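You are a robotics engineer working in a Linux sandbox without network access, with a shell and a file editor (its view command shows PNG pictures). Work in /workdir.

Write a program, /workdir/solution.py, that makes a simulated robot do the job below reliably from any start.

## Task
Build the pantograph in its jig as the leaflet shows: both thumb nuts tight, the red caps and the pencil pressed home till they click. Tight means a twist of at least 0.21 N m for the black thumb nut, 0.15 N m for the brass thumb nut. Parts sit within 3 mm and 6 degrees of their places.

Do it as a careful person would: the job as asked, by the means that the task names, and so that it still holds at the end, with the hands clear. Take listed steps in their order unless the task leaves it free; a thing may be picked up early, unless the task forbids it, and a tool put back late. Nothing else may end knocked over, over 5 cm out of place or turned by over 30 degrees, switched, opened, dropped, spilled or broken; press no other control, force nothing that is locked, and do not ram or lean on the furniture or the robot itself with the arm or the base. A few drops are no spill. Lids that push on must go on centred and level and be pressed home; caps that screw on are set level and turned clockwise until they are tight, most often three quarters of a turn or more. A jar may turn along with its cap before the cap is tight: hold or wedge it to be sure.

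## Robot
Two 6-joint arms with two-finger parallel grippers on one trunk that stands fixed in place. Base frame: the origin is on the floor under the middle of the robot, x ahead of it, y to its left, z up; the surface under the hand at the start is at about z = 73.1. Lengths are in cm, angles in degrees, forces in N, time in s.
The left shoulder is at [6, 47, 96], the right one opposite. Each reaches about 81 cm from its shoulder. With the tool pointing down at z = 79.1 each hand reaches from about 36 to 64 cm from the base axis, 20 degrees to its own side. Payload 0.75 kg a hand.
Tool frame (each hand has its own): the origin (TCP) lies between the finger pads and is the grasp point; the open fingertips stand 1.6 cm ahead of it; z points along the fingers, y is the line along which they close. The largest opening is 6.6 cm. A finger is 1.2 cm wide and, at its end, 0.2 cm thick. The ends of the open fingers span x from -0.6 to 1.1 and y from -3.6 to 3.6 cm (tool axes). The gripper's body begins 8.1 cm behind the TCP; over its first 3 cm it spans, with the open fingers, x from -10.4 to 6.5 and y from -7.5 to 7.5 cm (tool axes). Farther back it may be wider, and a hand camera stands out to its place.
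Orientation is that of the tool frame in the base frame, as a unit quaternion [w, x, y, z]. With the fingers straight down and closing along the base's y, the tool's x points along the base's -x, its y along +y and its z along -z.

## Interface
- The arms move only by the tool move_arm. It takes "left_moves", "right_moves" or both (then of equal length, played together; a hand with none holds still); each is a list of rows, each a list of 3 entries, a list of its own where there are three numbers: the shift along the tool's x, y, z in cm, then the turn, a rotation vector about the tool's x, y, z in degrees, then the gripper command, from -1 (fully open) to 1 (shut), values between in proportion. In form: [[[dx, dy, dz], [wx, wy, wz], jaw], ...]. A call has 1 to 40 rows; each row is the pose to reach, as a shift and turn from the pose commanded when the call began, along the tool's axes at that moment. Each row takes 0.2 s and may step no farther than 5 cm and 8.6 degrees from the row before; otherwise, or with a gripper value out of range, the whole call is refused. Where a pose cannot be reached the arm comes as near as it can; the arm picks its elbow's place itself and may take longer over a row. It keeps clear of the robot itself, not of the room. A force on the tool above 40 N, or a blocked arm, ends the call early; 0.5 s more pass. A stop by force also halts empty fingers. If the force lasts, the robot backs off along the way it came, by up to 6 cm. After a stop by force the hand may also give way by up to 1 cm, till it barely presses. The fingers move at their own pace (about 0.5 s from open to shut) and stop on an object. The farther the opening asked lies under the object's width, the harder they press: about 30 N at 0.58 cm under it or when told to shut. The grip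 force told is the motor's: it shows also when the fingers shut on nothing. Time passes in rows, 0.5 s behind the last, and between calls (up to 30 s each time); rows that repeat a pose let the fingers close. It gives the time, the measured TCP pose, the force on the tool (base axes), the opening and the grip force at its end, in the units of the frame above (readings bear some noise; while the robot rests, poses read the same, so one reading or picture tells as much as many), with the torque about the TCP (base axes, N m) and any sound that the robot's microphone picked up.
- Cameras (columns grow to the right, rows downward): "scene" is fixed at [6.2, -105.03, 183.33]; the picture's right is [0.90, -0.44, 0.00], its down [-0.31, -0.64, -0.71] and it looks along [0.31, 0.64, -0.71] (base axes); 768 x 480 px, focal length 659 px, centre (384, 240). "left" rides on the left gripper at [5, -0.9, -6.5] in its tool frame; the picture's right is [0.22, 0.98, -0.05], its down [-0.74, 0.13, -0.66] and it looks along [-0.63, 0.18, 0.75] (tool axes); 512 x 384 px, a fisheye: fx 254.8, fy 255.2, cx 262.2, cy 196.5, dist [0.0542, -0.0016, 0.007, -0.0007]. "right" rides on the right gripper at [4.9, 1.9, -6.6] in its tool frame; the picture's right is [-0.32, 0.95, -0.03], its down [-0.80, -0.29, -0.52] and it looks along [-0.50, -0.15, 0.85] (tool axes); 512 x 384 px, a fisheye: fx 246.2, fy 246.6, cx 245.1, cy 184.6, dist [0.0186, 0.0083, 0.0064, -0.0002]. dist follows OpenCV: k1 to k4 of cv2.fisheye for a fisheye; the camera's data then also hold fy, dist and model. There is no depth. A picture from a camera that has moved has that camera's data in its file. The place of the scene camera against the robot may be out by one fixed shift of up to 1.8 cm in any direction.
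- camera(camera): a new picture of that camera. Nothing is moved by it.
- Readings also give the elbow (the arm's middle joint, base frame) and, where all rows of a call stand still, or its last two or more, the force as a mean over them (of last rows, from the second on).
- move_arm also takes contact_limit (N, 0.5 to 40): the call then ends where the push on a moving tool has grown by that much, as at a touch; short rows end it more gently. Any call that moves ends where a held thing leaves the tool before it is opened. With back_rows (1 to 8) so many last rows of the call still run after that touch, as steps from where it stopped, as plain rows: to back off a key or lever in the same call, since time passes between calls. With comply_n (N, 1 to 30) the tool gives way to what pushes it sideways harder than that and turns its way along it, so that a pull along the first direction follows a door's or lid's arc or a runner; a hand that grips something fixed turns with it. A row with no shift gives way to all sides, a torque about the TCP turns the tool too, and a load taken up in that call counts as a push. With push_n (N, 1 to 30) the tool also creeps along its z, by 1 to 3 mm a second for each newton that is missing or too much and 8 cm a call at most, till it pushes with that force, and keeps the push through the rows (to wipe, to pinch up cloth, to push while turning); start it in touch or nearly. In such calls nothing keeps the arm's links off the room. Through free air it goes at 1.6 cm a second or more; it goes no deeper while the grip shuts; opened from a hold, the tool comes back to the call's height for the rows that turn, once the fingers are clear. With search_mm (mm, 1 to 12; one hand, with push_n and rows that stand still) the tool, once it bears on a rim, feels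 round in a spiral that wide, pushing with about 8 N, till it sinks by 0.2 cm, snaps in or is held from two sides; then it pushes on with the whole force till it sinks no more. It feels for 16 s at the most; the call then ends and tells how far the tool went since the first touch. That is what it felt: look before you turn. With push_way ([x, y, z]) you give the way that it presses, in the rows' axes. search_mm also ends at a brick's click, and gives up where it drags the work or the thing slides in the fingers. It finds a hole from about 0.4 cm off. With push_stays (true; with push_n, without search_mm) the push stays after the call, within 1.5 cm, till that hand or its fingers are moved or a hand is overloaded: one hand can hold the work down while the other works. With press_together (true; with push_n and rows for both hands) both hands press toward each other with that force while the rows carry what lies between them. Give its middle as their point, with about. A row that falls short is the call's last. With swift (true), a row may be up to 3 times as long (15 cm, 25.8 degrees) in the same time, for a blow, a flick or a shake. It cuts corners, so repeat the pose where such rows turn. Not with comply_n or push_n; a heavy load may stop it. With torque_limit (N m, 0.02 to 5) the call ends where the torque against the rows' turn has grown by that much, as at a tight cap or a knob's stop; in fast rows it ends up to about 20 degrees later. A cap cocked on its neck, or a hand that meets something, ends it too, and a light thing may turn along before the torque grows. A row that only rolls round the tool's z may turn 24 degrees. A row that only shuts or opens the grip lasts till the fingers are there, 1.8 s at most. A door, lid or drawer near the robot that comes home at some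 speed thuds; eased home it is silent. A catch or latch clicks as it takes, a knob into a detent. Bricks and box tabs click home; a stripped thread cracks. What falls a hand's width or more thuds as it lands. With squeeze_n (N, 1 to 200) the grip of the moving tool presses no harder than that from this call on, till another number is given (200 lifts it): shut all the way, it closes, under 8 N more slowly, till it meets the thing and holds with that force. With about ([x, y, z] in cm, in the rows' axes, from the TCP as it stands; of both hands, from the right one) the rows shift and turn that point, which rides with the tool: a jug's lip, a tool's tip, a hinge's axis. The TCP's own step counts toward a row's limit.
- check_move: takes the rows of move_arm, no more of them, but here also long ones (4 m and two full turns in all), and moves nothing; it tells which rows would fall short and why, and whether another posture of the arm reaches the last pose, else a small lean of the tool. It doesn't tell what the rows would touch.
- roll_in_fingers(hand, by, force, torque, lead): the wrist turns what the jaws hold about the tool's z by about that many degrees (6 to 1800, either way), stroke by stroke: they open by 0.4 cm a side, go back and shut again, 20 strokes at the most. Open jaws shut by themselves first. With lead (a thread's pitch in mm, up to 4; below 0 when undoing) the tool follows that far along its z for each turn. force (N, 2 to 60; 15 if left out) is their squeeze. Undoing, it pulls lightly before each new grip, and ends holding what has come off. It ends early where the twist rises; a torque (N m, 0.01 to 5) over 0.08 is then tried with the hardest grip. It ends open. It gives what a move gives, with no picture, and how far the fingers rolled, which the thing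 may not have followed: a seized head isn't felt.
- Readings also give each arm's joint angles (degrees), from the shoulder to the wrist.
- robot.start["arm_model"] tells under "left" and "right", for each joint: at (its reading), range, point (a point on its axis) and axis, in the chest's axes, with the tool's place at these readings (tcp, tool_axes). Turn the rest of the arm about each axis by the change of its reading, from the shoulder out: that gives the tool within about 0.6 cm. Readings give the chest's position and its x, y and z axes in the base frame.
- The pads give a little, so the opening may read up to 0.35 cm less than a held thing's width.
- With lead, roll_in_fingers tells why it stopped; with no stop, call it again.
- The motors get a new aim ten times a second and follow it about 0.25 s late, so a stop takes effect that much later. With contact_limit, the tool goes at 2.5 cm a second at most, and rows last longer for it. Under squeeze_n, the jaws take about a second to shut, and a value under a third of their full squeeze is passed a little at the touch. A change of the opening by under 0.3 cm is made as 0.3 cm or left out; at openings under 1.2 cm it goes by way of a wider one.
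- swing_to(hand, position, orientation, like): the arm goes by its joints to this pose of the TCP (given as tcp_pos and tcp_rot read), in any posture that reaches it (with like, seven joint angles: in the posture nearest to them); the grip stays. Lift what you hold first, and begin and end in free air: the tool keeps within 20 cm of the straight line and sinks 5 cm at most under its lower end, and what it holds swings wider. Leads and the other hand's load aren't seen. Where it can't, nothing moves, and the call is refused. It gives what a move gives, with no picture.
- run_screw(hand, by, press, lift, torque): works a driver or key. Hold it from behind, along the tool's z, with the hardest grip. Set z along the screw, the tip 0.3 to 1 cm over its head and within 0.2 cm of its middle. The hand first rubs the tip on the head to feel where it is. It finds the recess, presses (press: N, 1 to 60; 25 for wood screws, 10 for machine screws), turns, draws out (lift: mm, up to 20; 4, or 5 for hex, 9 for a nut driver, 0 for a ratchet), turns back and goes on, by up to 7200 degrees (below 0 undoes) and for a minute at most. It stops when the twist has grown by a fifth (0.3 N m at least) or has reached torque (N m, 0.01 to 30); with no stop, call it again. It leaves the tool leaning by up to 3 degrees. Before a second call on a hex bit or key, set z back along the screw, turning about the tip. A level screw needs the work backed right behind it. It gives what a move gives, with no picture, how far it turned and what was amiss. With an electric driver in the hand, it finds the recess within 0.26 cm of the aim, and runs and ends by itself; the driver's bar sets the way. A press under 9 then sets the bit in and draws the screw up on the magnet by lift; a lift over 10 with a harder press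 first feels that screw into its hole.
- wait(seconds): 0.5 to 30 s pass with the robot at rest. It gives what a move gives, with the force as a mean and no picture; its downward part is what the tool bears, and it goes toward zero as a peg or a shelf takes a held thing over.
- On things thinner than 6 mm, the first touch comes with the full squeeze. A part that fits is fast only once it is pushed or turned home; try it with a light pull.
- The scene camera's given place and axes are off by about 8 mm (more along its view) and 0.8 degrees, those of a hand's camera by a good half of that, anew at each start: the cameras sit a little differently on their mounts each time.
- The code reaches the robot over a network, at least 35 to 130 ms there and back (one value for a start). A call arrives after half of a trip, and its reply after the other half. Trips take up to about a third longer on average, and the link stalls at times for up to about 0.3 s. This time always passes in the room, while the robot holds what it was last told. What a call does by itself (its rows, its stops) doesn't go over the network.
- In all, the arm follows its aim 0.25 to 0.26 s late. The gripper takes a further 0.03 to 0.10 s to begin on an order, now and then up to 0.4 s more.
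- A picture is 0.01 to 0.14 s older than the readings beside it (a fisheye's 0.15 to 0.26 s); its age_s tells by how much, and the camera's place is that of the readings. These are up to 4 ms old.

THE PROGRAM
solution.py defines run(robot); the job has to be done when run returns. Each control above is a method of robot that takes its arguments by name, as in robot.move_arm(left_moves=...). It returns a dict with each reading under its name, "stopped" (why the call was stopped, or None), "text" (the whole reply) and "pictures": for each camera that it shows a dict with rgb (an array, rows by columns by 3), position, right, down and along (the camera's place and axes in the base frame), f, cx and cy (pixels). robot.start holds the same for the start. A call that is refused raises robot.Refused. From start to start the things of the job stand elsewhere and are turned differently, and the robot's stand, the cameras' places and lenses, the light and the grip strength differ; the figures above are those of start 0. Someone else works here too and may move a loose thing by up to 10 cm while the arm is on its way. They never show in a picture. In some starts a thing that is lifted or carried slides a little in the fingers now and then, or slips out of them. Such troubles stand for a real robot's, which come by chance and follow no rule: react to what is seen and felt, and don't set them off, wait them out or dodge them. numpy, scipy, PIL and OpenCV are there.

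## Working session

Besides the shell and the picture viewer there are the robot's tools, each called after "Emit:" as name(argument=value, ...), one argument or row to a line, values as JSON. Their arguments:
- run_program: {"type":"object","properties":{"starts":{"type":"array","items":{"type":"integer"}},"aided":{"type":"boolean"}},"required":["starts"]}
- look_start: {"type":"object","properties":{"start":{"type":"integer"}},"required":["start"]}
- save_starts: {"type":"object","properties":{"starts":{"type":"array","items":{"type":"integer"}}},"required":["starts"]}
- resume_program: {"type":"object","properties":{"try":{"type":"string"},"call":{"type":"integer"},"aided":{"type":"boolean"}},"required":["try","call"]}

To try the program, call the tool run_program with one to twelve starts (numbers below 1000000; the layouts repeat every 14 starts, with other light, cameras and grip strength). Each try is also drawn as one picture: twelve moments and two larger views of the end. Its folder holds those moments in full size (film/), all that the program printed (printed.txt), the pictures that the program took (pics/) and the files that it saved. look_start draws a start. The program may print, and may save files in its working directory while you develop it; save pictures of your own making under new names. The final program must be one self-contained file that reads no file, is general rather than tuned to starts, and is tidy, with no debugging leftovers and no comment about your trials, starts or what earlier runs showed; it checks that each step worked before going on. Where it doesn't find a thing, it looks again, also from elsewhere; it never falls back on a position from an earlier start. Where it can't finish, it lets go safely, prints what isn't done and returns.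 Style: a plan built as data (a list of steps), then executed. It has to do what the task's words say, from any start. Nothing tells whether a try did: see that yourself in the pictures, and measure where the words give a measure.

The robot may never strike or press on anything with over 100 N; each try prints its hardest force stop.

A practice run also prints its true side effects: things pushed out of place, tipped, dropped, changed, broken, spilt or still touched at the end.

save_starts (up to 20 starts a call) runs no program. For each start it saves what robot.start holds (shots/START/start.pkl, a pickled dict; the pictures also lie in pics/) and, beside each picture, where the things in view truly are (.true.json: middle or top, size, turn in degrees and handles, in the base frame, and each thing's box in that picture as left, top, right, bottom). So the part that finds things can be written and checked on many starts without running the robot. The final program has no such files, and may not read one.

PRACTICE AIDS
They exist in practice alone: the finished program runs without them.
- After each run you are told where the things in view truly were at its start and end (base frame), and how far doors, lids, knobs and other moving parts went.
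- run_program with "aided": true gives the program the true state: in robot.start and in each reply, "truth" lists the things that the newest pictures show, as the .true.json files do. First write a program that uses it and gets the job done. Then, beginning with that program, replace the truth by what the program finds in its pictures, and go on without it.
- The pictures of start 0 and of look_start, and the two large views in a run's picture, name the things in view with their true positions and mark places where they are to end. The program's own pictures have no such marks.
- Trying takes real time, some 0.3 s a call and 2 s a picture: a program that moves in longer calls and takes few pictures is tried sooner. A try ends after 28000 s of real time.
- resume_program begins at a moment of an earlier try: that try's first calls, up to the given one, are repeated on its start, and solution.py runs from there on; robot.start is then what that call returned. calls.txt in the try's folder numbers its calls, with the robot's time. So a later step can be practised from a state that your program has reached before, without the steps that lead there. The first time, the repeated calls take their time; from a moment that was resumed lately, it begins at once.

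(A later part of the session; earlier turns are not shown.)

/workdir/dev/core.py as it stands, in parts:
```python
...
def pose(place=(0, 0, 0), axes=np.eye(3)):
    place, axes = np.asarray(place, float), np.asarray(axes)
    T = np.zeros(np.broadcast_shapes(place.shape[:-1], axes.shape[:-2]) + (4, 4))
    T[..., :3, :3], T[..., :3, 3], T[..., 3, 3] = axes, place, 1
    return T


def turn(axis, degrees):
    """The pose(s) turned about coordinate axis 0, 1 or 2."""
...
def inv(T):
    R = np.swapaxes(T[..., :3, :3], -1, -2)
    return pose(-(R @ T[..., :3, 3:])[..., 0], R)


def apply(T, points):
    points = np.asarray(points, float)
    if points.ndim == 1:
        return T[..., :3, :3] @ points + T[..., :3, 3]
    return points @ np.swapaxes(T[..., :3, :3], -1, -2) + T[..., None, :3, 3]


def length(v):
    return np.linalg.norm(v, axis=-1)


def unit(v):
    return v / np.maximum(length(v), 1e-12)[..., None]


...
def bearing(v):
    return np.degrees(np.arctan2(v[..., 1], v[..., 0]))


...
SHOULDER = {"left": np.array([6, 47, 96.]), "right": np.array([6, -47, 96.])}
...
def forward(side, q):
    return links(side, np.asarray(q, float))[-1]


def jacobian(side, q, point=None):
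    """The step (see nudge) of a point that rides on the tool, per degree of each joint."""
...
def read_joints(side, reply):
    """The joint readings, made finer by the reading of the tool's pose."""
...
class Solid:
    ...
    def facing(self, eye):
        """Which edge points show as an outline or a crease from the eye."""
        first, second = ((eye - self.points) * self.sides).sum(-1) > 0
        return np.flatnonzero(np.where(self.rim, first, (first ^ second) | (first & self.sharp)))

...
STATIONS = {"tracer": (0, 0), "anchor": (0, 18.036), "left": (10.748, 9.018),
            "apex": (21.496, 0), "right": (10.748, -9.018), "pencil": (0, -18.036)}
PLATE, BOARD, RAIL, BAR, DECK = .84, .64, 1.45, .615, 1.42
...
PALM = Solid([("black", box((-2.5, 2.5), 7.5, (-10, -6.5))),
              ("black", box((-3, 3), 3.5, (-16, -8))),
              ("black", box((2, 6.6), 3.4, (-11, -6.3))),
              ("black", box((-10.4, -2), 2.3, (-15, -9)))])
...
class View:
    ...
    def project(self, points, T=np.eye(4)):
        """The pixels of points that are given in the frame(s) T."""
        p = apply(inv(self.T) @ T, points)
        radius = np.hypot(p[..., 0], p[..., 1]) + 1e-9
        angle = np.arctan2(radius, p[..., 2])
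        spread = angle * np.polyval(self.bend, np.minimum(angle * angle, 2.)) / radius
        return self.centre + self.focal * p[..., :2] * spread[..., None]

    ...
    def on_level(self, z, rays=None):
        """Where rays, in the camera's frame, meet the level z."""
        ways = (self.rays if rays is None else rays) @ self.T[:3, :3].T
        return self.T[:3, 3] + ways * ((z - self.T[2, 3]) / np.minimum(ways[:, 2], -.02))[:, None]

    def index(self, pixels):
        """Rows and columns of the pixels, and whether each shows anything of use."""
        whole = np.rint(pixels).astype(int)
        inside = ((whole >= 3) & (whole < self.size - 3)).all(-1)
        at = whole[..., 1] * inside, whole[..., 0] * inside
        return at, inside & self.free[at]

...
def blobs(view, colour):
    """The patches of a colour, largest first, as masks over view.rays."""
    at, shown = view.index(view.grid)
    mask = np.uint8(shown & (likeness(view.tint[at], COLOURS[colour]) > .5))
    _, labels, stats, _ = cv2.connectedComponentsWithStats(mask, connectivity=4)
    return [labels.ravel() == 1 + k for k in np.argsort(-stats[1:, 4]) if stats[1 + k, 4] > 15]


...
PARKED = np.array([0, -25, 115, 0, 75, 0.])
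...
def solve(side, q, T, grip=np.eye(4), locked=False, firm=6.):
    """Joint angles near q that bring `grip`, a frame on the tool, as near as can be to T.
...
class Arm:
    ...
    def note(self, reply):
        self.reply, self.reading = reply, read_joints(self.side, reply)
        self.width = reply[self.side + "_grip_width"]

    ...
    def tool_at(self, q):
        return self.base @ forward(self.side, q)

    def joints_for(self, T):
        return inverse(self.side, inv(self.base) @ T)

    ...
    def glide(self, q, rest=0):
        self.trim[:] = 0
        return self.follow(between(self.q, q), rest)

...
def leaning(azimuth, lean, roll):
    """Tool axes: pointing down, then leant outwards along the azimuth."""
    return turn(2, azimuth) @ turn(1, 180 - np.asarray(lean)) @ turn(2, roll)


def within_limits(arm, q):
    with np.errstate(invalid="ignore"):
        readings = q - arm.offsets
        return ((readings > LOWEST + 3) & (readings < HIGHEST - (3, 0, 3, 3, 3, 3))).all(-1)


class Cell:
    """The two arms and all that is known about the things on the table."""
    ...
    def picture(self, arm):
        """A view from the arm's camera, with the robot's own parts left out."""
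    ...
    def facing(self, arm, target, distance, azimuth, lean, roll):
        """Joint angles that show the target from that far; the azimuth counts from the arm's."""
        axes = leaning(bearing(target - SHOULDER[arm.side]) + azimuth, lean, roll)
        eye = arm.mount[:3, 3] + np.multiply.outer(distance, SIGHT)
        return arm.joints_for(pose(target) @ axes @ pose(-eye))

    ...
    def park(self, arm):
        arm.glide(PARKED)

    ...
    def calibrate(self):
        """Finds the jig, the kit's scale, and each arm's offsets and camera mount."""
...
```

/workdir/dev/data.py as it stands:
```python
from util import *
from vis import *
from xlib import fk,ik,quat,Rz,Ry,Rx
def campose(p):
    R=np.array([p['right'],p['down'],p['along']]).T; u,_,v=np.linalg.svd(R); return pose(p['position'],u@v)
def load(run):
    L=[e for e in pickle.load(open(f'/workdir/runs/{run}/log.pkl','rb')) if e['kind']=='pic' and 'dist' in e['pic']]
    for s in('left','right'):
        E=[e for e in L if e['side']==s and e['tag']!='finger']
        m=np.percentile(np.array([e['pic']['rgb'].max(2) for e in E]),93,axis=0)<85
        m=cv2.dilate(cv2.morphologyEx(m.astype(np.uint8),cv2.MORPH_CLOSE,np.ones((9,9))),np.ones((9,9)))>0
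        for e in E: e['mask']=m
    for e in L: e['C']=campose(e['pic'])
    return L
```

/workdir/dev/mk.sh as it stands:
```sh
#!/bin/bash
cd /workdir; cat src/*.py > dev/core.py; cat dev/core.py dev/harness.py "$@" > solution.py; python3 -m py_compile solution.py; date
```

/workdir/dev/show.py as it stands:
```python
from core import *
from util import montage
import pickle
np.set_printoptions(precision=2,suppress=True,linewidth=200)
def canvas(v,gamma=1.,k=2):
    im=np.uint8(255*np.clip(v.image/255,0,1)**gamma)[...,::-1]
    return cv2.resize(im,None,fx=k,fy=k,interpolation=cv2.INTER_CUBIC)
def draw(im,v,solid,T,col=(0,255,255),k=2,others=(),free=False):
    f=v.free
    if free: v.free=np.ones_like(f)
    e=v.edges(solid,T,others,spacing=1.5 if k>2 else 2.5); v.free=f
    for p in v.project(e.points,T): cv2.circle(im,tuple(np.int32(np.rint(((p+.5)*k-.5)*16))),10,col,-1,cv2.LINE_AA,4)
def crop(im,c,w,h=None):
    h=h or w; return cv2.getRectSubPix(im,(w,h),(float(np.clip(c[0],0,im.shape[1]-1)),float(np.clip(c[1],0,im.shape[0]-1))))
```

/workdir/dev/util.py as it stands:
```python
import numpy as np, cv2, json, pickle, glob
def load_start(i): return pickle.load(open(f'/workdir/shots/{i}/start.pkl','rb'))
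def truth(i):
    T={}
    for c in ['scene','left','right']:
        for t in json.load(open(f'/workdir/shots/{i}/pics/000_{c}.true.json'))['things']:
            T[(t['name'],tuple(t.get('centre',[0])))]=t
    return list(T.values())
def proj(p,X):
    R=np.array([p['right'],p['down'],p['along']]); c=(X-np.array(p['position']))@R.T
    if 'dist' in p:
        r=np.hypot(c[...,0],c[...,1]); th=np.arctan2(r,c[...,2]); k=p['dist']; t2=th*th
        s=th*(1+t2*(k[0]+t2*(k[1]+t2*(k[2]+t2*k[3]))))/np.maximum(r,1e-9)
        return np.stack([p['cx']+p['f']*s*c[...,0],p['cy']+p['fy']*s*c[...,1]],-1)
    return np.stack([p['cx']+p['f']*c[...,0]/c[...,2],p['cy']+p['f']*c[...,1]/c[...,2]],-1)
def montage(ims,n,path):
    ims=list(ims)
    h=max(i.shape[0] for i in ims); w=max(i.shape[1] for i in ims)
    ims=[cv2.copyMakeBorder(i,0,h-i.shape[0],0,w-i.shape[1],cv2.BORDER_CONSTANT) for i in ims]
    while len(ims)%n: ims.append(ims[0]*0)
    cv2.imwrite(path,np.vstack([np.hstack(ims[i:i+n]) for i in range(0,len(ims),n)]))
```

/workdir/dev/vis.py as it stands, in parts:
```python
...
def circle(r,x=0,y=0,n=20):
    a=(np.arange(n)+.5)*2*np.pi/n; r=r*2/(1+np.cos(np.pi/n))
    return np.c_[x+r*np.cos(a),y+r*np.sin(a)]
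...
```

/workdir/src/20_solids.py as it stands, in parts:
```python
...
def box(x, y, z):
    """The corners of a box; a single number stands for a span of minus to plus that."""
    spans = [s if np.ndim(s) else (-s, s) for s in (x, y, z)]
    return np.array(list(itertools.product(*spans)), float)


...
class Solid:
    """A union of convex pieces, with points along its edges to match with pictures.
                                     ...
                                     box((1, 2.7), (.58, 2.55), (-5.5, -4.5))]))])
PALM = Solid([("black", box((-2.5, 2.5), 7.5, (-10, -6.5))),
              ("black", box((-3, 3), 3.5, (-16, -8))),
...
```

View /workdir/tmp/a.png

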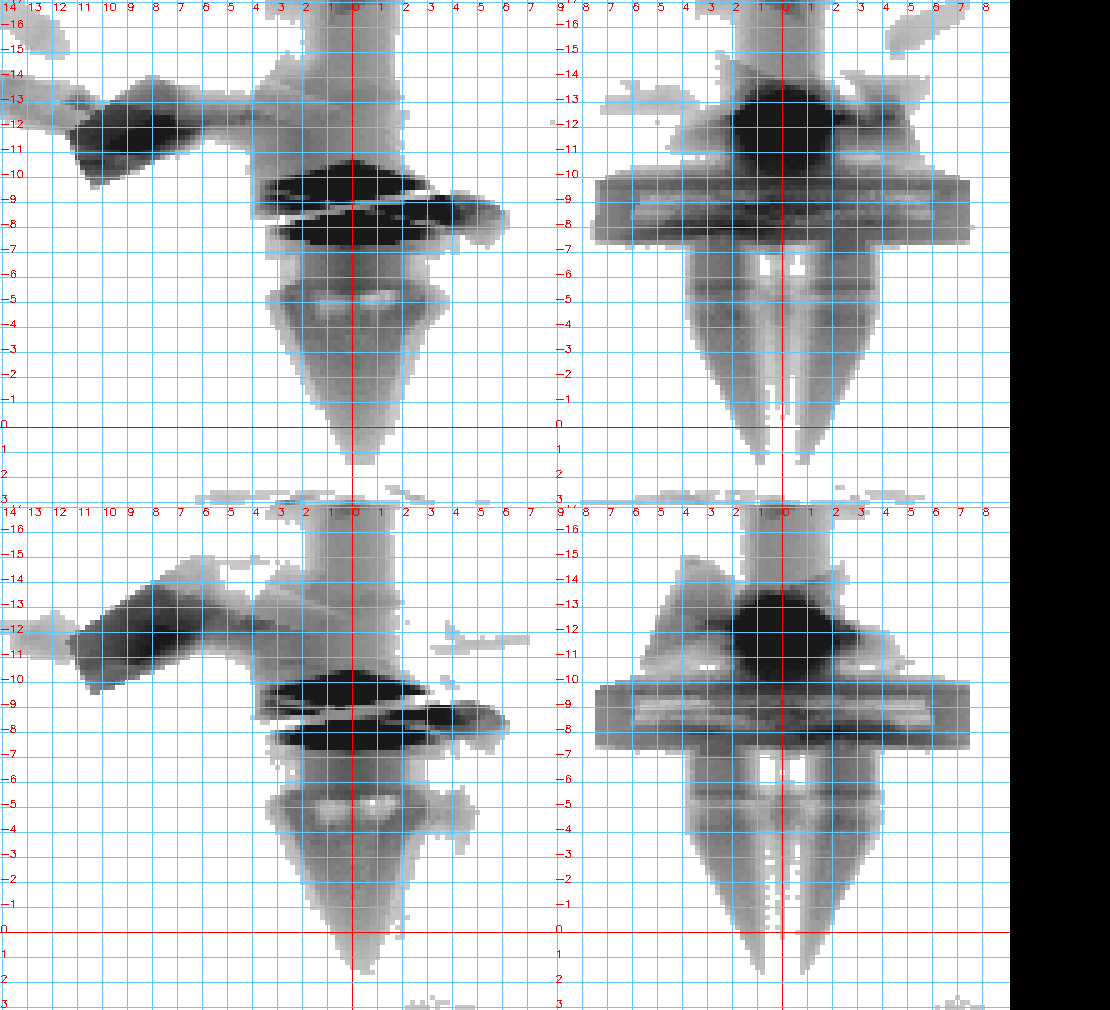

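```bash
cd /workdir && python3 - <<'E'
import re
s=open('src/20_solids.py').read()
i=s.index('PALM = Solid')
s=s[:i]+'''PALM = Solid([("black", box(2.3, 7.5, (-10.3, -7.3))),
              ("black", box((-4, 2), 2.2, (-16, -8.3))),
              ("black", box((2, 6.5), 2.9, (-9.6, -7))),
              ("black", np.array([(x, y, z) for y in (-2.2, 2.2) for x, z in (
                  (-10.4, -9.6), (-11.5, -11.8), (-7.8, -14), (-4, -13), (-4, -11.5))]))])


'''
open('src/20_solids.py','w').write(s)
E
dev/mk.sh; cd dev; cat > kp.py <<'E'
from show import *
L=pickle.load(open('../runs/016_start25/log.pkl','rb'))
print([ (j['range']) for j in L[0][2]['arm_model']['right']['joints']] if 'joints' in L[0][2]['arm_model']['right'] else L[0][2]['arm_model']['right'].keys())
for side in SHOULDER:
    aim=None; D=[];Tq=[]
    for n,k,r in L:
        if n=='swing_to' and k['hand']==side: aim=forward(side,PARKED); qa=PARKED
        elif n=='move_arm' and side+'_moves' in k:
            m=k[side+'_moves'][-1]; aim=aim@pose(m[0],Rotation.from_rotvec(m[1],degrees=True).as_matrix())
            q=read_joints(side,r); qa=solve(side,q,aim)
            tau=np.degrees(jacobian(side,q)).T@np.r_[np.array(r[side+'_force'])/100,r[side+'_ft_torque']]
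            if abs(q[4])>20: D.append(q-qa);Tq.append(tau)
    D=np.array(D);Tq=np.array(Tq)
    for j in range(6): print(side,j,np.polyfit(Tq[:,j],D[:,j],1),'kp',round(1/np.polyfit(Tq[:,j],D[:,j],1)[0],3),round(np.corrcoef(D[:,j],Tq[:,j])[0,1],2),'range',D[:,j].min().round(2),D[:,j].max().round(2),Tq[:,j].min().round(2),Tq[:,j].max().round(2))
print(L[10][2]['text'],L[11][2]['text'])
E
python3 kp.py; python3 - <<'E'
from data import *
ims=[]
for run in('009_start25','009_start6'):
    L=load(run); print([(i,e['side'][0],e['tag']) for i,e in enumerate(L) if e['tag'] not in('finger','jig')])
    E=[e for e in L if e['side']=='left' and e['tag'] not in('finger','jig')]
    ims+=[E[i]['pic']['rgb'][...,::-1] for i in (0,len(E)//2,-1)]
montage(ims,3,'../tmp/a.png')
E
```

```text
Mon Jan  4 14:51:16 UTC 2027
dict_keys(['at', 'range', 'point', 'axis', 'slides', 'tcp', 'tool_axes'])
left 0 [ 0.05 -0.02] kp 19.953 0.11 range -0.92 0.26 -1.13 1.18
left 1 [0.39 1.02] kp 2.59 0.4 range -0.15 2.99 -1.97 1.73
left 2 [-0.01  0.26] kp -74.879 -0.06 range -1.84 1.04 -3.58 3.71
left 3 [-0.11  0.04] kp -9.132 -0.08 range -0.23 0.34 -0.17 0.27
left 4 [0.08 0.08] kp 11.928 0.41 range -0.5 1.2 -2.85 3.05
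left 5 [ 3.47 -0.04] kp 0.288 0.31 range -1.31 0.44 -0.06 0.06
right 0 [-0.02 -0.02] kp -57.036 -0.04 range -0.77 0.39 -0.48 1.72
right 1 [0.06 0.87] kp 17.59 0.07 range -0.53 2.85 -2.07 2.19
right 2 [0.1  0.32] kp 10.081 0.52 range -0.46 1.49 -3.44 4.31
right 3 [-0.09  0.01] kp -11.228 -0.06 range -0.55 0.54 -0.27 0.23
right 4 [0.   0.04] kp 1998.848 0.0 range -0.49 0.51 -2.73 3.37
right 5 [ 3.35 -0.02] kp 0.299 0.3 range -0.93 0.63 -0.06 0.05
taken clock: 28.1
left_tcp_pos: [41.67, 3.38, 89.58]
left_tcp_rot: [0.163, 0.059, 0.971, -0.162]
left_force: [-2.2, 3.0, 0.7]
left_mean force: [-1.14, 1.27, 1.64]
left_ft_torque: [-0.11, -0.09, 0.03]
left_grip_width: 6.6
left_grasp_force: 0.0
left_joint angles: [51.2, 29.2, 0.0, 84.0, -1.9, 40.2, 45.2]
left_elbow: [18.41, 31.51, 119.32]
right_tcp_pos: [34.11, -46.94, 105.83]
right_tcp_rot: [0.116, 0.001, 0.993, 0.001]
right_force: [6.9, 0.9, 3.4]
right_mean force: [6.58, 0.79, 3.32]
right_ft_torque: [-0.05, 0.19, -0.02]
right_grip_width: 6.6
right_grasp_force: 0.1
right_joint angles: [0.0, -23.5, 0.0, 114.7, 0.0, 75.6, 0.1]
right_elbow: [-0.51, -47.0, 125.91]
left joints allow a turn about the tool's z of: [220.0, -130.0]
chest position: [0.0, 0.0, 96.0]
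chest axes: [[1.0, 0.0, 0.0], [0.0, 1.0, 0.0], [0.0, 0.0, 1.0]]
[(37, 'l', 'anchor bar'), (38, 'l', 'anchor bar'), (39, 'l', 'anchor bar'), (40, 'l', 'anchor bar'), (41, 'l', 'pencil bar'), (42, 'l', 'pencil bar'), (43, 'l', 'pencil bar'), (44, 'l', 'pencil bar'), (45, 'l', 'short bar'), (46, 'l', 'short bar'), (47, 'l', 'short bar'), (48, 'l', 'short bar'), (86, 'r', 'anchor block'), (87, 'r', 'anchor block'), (88, 'r', 'anchor block'), (89, 'r', 'anchor block'), (90, 'r', 'tracer pin'), (91, 'r', 'tracer pin'), (92, 'r', 'tracer pin'), (93, 'r', 'tracer pin'), (94, 'r', 'pivot pin'), (95, 'r', 'pivot pin'), (96, 'r', 'pivot pin'), (97, 'r', 'pivot pin'), (98, 'r', 'black thumb nut'), (99, 'r', 'black thumb nut'), (100, 'r', 'brass thumb nut'), (101, 'r', 'brass thumb nut'), (102, 'r', 'brass thumb nut'), (103, 'r', 'brass thumb nut'), (104, 'r', 'pivot cap'), (105, 'r', 'pivot cap'), (106, 'r', 'pivot cap'), (107, 'r', 'pivot cap'), (108, 'r', 'green pencil'), (109, 'r', 'green pencil'), (110, 'r', 'green pencil')]
[(37, 'l', 'anchor bar'), (38, 'l', 'anchor bar'), (39, 'l', 'anchor bar'), (40, 'l', 'anchor bar'), (41, 'l', 'pencil bar'), (42, 'l', 'pencil bar'), (43, 'l', 'pencil bar'), (44, 'l', 'pencil bar'), (45, 'l', 'short bar'), (46, 'l', 'short bar'), (47, 'l', 'short bar'), (48, 'l', 'short bar'), (86, 'r', 'anchor block'), (87, 'r', 'anchor block'), (88, 'r', 'anchor block'), (89, 'r', 'anchor block'), (90, 'r', 'tracer pin'), (91, 'r', 'tracer pin'), (92, 'r', 'tracer pin'), (93, 'r', 'tracer pin'), (94, 'r', 'pivot pin'), (95, 'r', 'pivot pin'), (96, 'r', 'pivot pin'), (97, 'r', 'pivot pin'), (98, 'r', 'black thumb nut'), (99, 'r', 'black thumb nut'), (100, 'r', 'brass thumb nut'), (101, 'r', 'brass thumb nut'), (102, 'r', 'brass thumb nut'), (103, 'r', 'brass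 thumb nut'), (104, 'r', 'pivot cap'), (105, 'r', 'pivot cap'), (106, 'r', 'pivot cap'), (107, 'r', 'pivot cap'), (108, 'r', 'green pencil'), (109, 'r', 'green pencil'), (110, 'r', 'green pencil')]
```

View /workdir/tmp/a.png

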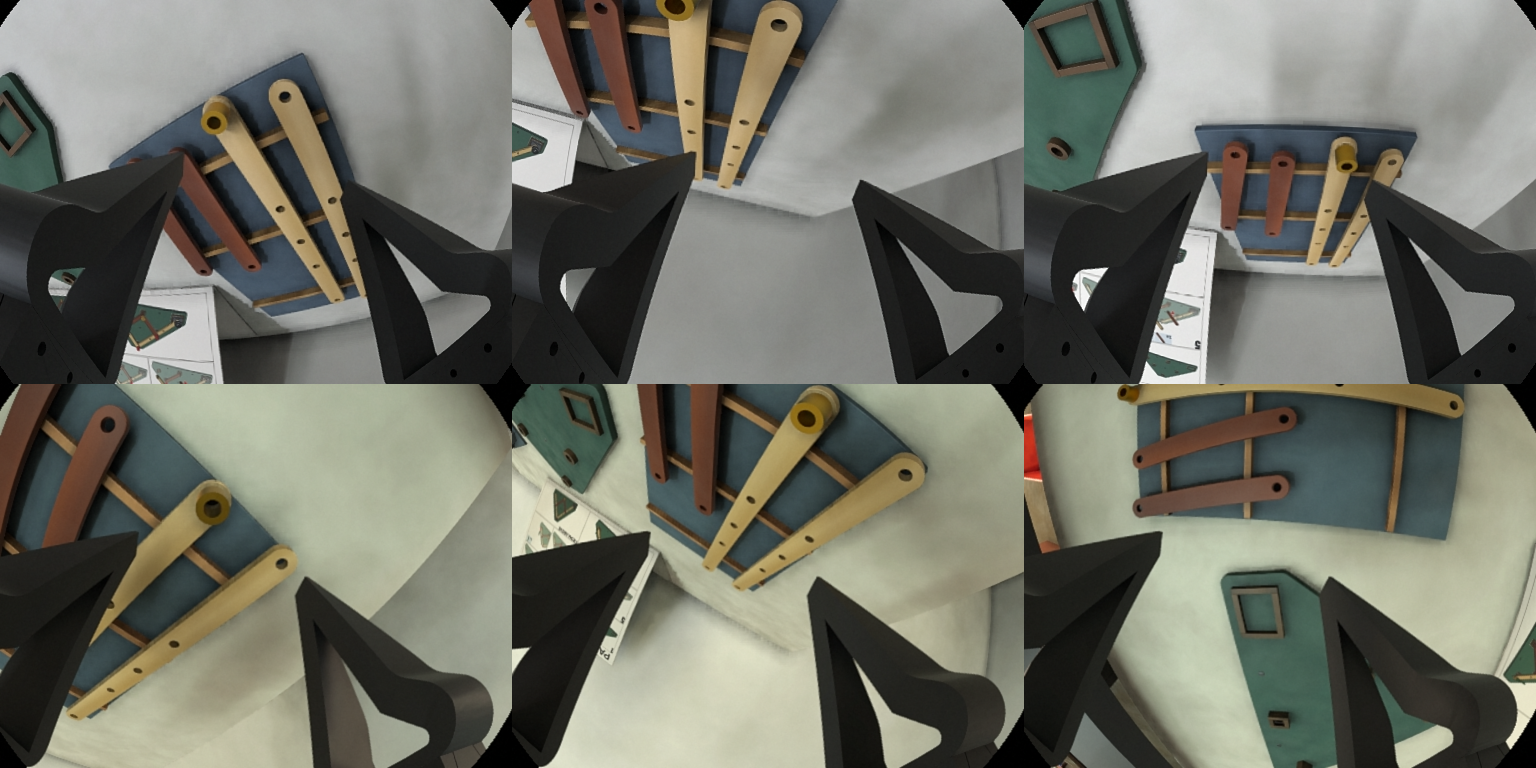

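```bash
cd /workdir && cat >> dev/harness.py <<'E'
def checkpoint(c,name=None):
    n=len(c.robot.log)-1+getattr(c,'call0',0)
    pickle.dump((n,c),open(name or 'cell_%04d.pkl'%n,'wb')); return n
class Unp(pickle.Unpickler):
    def find_class(s,m,n): return globals()[n] if n in globals() and not m.startswith(('numpy','scipy','builtins')) else super().find_class(m,n)
def restore(robot,path):
    n,c=Unp(open('/workdir/runs/'+path,'rb')).load(); c.call0=n; c.robot=robot
    for a in c.arms: a.robot=robot
    return c
E
cat > dev/x8.py <<'E'
def main(robot):
    import types; sys.modules.setdefault(__name__,types.ModuleType(__name__)).__dict__.update(globals())
    c=Cell(robot)
    c.calibrate(); checkpoint(c,'cell.pkl')
    print('scale %.3f table %.2f'%(c.scale,c.table),c.jig.T[:3,3],round(bearing(c.jig.T[:3,0]),1),'apex',[round(float(length((apply(inv(a.base)@c.jig.T,np.r_[STATIONS['apex'],0]*c.scale)-SHOULDER[a.side])[:2])),1) for a in c.arms])
    rnd=np.random.default_rng(0)
    for a in c.arms:
        sg=1 if a.side=='left' else -1
        a.glide(c.facing(a,np.array([54,38*sg,c.table]),40,0,10,0),2); v=c.picture(a)
        P=v.on_level(c.table+BOARD); B=[b for b in blobs(v,'board') if np.median(P[b,0])>25]
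        p=P[np.any([b for b in B if length(np.median(P[b],0)-np.median(P[B[0]],0))<25],0)]; t=np.percentile(p,(3,97),0).mean(0)
        q=c.facing(a,t,25,*rnd.uniform((-90,-35,-70),(90,45,70),(600,3)).T); q=q[within_limits(a,q)&(q[:,4]>15)&(q[:,2]>30)&(abs(q[:,5])<70)]
        T=a.tool_at(q); palm=apply(T,PALM.corners); ok=(T[:,2,3]>c.table+14)&((palm[...,0]<70)|(abs(palm[...,1])>30)).all(1); q=q[ok]; d=unit((T[ok]@a.mount)[:,:3,3]-t)
        ch=[d[:,2].argmax()]
        while len(ch)<4: ch.append(length(d[:,None]-d[ch]).min(1).argmax())
        for i in ch: a.glide(q[i],3); c.picture(a)
        p=np.array([52,c.jig.T[1,3]+6*sg,c.table+24]); a.glide(a.joints_for(pose(p)@leaning(-10*sg,55,0)),3); c.picture(a)
        c.park(a)
    robot.camera(camera='scene')
E
dev/mk.sh dev/x8.py
```

```text
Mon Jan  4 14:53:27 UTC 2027
```

Emit:
run_program(
  starts=[0,1],
  aided=true,
)

```text
start 0: the program ran to its end; ended at 224 s after 78 calls; force stops 0; side effects: none; picture: runs/017_start0/film.png
truly, at the start (base frame, cm): anchor block middle [55.3, -42.8, 75.3], turned 87.0 degrees; tracer pin middle [47.1, -54.4, 75.6], turned -104.0 degrees; pivot pin middle [37.7, -37.4, 75.6], turned 173.0 degrees; pivot pin middle [39.0, -45.3, 75.6], turned -62.0 degrees; pivot pin middle [35.4, -49.3, 75.6], turned -35.0 degrees; anchor bar middle [60.8, 34.8, 74.9], turned -32.0 degrees; pencil bar middle [59.5, 30.5, 75.7], turned 147.0 degrees; short bar middle [51.1, 27.9, 74.9], turned 152.0 degrees; short bar middle [49.9, 23.8, 74.9], turned 147.0 degrees; black thumb nut middle [53.8, -49.4, 74.6], turned 120.0 degrees; brass thumb nut middle [47.5, -46.0, 74.6], turned 23.0 degrees; pivot cap middle [45.5, -39.5, 74.5], turned -75.0 degrees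; pivot cap middle [43.8, -47.6, 74.5], turned -125.0 degrees; pivot cap middle [41.0, -54.3, 74.5], turned -140.0 degrees; green pencil middle [53.9, -56.1, 78.8], turned 166.0 degrees; parts board middle [46.6, -47.7, 75.8], turned -104.0 degrees
truly, at the end (base frame, cm): anchor block middle [55.3, -42.8, 75.3], turned 87.0 degrees; tracer pin middle [47.1, -54.4, 75.6], turned -104.0 degrees; pivot pin middle [37.7, -37.4, 75.6], turned 173.0 degrees; pivot pin middle [39.0, -45.3, 75.6], turned -62.0 degrees; pivot pin middle [35.4, -49.3, 75.6], turned -35.0 degrees; anchor bar middle [60.8, 34.8, 74.9], turned -32.0 degrees; pencil bar middle [59.5, 30.5, 75.7], turned 147.0 degrees; short bar middle [51.1, 27.9, 74.9], turned 152.0 degrees; short bar middle [49.9, 23.8, 74.9], turned 147.0 degrees; black thumb nut middle [53.8, -49.4, 74.6], turned 120.0 degrees; brass thumb nut middle [47.5, -46.0, 74.6], turned 23.0 degrees; pivot cap middle [45.5, -39.5, 74.5], turned -75.0 degrees; pivot cap middle [43.8, -47.6, 74.5], turned -125.0 degrees; pivot cap middle [41.0, -54.3, 74.5], turned -140.0 degrees; green pencil middle [53.9, -56.1, 78.8], turned 166.0 degrees; parts board middle [46.6, -47.7, 75.8], turned -104.0 degrees
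scale 1.033 table 73.12 [ 46.32 -11.52  73.99] 3.0 apex [85.0, 72.5]
cpu 2 calls 78

start 1: the program ran to its end; ended at 212 s after 76 calls; force stops 0; side effects: none; picture: runs/017_start1/film.png
truly, at the start (base frame, cm): anchor block middle [46.1, -28.7, 74.2], turned 151.0 degrees; tracer pin middle [48.4, -41.8, 74.5], turned 29.0 degrees; pivot pin middle [34.2, -36.0, 74.6], turned 84.0 degrees; pivot pin middle [35.1, -41.1, 74.6], turned 103.0 degrees; pivot pin middle [37.5, -46.1, 74.6], turned -9.0 degrees; anchor bar middle [64.6, 43.0, 73.7], turned 163.0 degrees; pencil bar middle [63.4, 38.4, 74.5], turned 163.0 degrees; short bar middle [55.2, 36.4, 73.7], turned -10.0 degrees; short bar middle [53.9, 31.3, 73.7], turned 159.0 degrees; black thumb nut middle [50.0, -35.9, 73.5], turned -115.0 degrees; brass thumb nut middle [45.3, -38.4, 73.5], turned -116.0 degrees; pivot cap middle [35.2, -32.9, 73.4], turned 64.0 degrees; pivot cap middle [40.7, -40.7, 73.4], turned 116.0 degrees; pivot cap middle [44.3, -45.0, 73.4], turned -172.0 degrees; green pencil middle [54.3, -38.2, 77.6], turned -149.0 degrees; parts board middle [43.3, -37.4, 74.7], turned -59.0 degrees
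truly, at the end (base frame, cm): anchor block middle [46.1, -28.7, 74.2], turned 151.0 degrees; tracer pin middle [48.4, -41.8, 74.5], turned 29.0 degrees; pivot pin middle [34.2, -36.0, 74.6], turned 84.0 degrees; pivot pin middle [35.1, -41.1, 74.6], turned 103.0 degrees; pivot pin middle [37.5, -46.1, 74.6], turned -9.0 degrees; anchor bar middle [64.6, 43.0, 73.7], turned 163.0 degrees; pencil bar middle [63.4, 38.4, 74.5], turned 163.0 degrees; short bar middle [55.2, 36.4, 73.7], turned -10.0 degrees; short bar middle [53.9, 31.3, 73.7], turned 159.0 degrees; black thumb nut middle [50.0, -35.9, 73.5], turned -115.0 degrees; brass thumb nut middle [45.3, -38.4, 73.5], turned -116.0 degrees; pivot cap middle [35.2, -32.9, 73.4], turned 64.0 degrees; pivot cap middle [40.7, -40.7, 73.4], turned 116.0 degrees; pivot cap middle [44.3, -45.0, 73.4], turned -172.0 degrees; green pencil middle [54.3, -38.2, 77.6], turned -149.0 degrees; parts board middle [43.3, -37.4, 74.7], turned -59.0 degrees
scale 1.022 table 72.17 [45.62 -2.35 73.02] -2.8 apex [79.5, 75.5]
cpu 2 calls 76
```

```bash
cd /workdir; ls -la runs/017*; cat > dev/logs.py <<'E'
from show import *
import glob,json,time,sys
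class Tap:
    def __setstate__(s,d): pass
class Unp(pickle.Unpickler):
    def find_class(s,m,n): return globals()[n] if n in globals() and not m.startswith(('numpy','scipy','builtins')) else super().find_class(m,n)
class Stub:
    def camera(s,**k): return s.r
def load(run,name='cell.pkl'):
    d=glob.glob('/workdir/runs/'+run)[-1]
    n,c=Unp(open(d+'/'+name,'rb')).load(); return n,c,pickle.load(open(d+'/log.pkl','rb'))
def view_at(c,L,i):
    j=max(j for j in range(i) if L[j][0]!='camera' and isinstance(L[j][2],dict) and 'left_tcp_pos' in L[j][2])
    for a in c.arms: a.note(L[j][2])
    c.robot=Stub(); c.robot.r=L[i][2]
    return c.picture(c.arms[L[i][1]['camera']=='right'])
def views(c,L,n,side): return [view_at(c,L,i) for i in range(n+1,len(L)) if L[i][0]=='camera' and L[i][1]['camera']==side]
def ortho(v,T,xs,ys,res=20):
    g=np.stack(np.meshgrid(np.arange(*xs,1/res),np.arange(*ys,1/res)[::-1],[0.]),-1)[:,:,0]
    return np.uint8(np.clip(cv2.remap(v.image,np.float32(v.project(g.reshape(-1,3),T)).reshape(*g.shape[:2],2),None,cv2.INTER_CUBIC),0,255))[...,::-1].copy()
E
cd dev; python3 - <<'E'
from logs import *
n,c,L=load('017_start1')
montage([cv2.resize(canvas(v,k=1),None,fx=.75,fy=.75) for s in SHOULDER for v in views(c,L,n,s)],4,'../tmp/a.png')
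print(L[n+2][2].get('truth')[0])
E
```

```text
runs/017_start0:
total 26152
drwxr-xr-x  4 agent agent     4096 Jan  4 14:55 .
drwxr-xr-x 20 agent agent     4096 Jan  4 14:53 ..
-rw-r--r--  1 agent agent     1446 Jan  1  1970 calls.txt
-rw-r--r--  1 agent agent  1510291 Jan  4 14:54 cell.pkl
drwxr-xr-x  2 agent agent     4096 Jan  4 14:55 film
-rw-r--r--  1 agent agent  1380760 Jan  1  1970 film.png
-rw-r--r--  1 agent agent 23807571 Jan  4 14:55 log.pkl
drwxr-xr-x  2 agent agent     4096 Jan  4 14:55 pics
-rw-r--r--  1 agent agent       84 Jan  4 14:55 printed.txt
-rw-r--r--  1 agent agent    45406 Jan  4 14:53 solution.py

runs/017_start1:
total 26156
drwxr-xr-x  4 agent agent     4096 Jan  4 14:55 .
drwxr-xr-x 20 agent agent     4096 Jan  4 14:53 ..
-rw-r--r--  1 agent agent     1405 Jan  1  1970 calls.txt
-rw-r--r--  1 agent agent  1501571 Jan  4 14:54 cell.pkl
drwxr-xr-x  2 agent agent     4096 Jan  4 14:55 film
-rw-r--r--  1 agent agent  1411974 Jan  1  1970 film.png
-rw-r--r--  1 agent agent 23793635 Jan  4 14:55 log.pkl
drwxr-xr-x  2 agent agent     4096 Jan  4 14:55 pics
-rw-r--r--  1 agent agent       82 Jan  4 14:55 printed.txt
-rw-r--r--  1 agent agent    45406 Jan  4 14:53 solution.py
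{'name': 'anchor block', 'centre': [46.1, -28.7, 74.2], 'size': [4.7, 3.4, 3.1], 'yaw': 151.0, 'tilt': 0, 'foot_top_z': [72.7, 75.8]}
```

View /workdir/tmp/a.png

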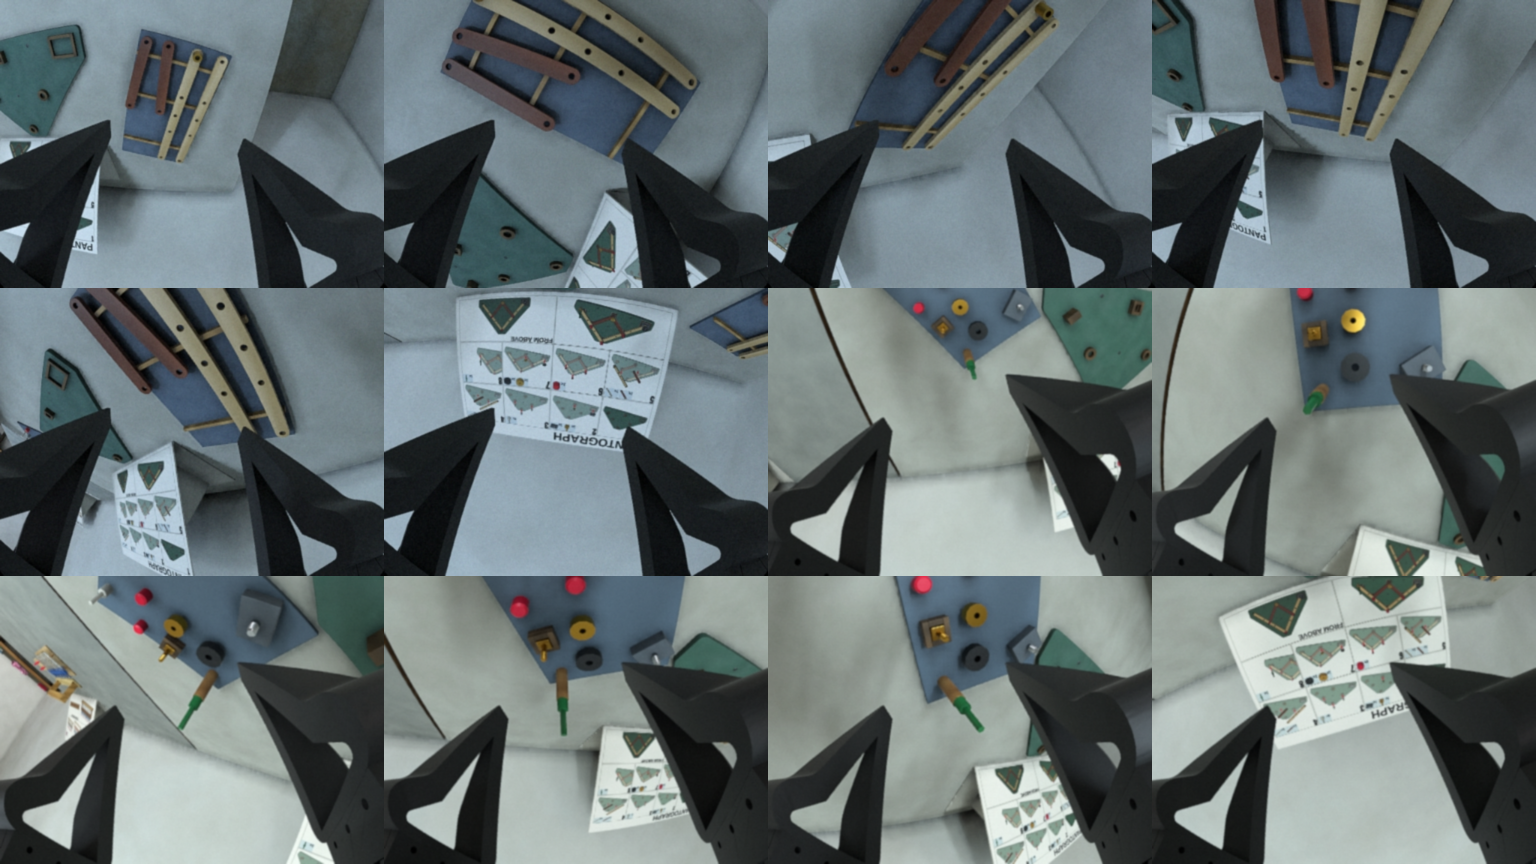

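```bash
cd /workdir/dev; cat > rack1.py <<'E'
from logs import *
ims=[]
for run,p,yaw in(('017_start1',(63,35),-17),('017_start0',(58,28),-30)):
    n,c,L=load(run); V=views(c,L,n,'left')
    for z in (BOARD,RAIL):
        T=pose((*p,c.table+z*c.scale))@turn(2,yaw); T[:3,:3]*=c.scale
        im=ortho(V[0],T,(-18,18),(-12,12)); im=cv2.convertScaleAbs(im,alpha=1.5)
        for u in range(-18,18,2):
            for w in range(-12,12,2): cv2.circle(im,((u+18)*20,(w+12)*20),1+(u==0 or w==0),(0,255,255),-1)
        ims.append(im)
montage(ims,2,'../tmp/a.png')
E
python3 rack1.py
```

```text
(no output)
```

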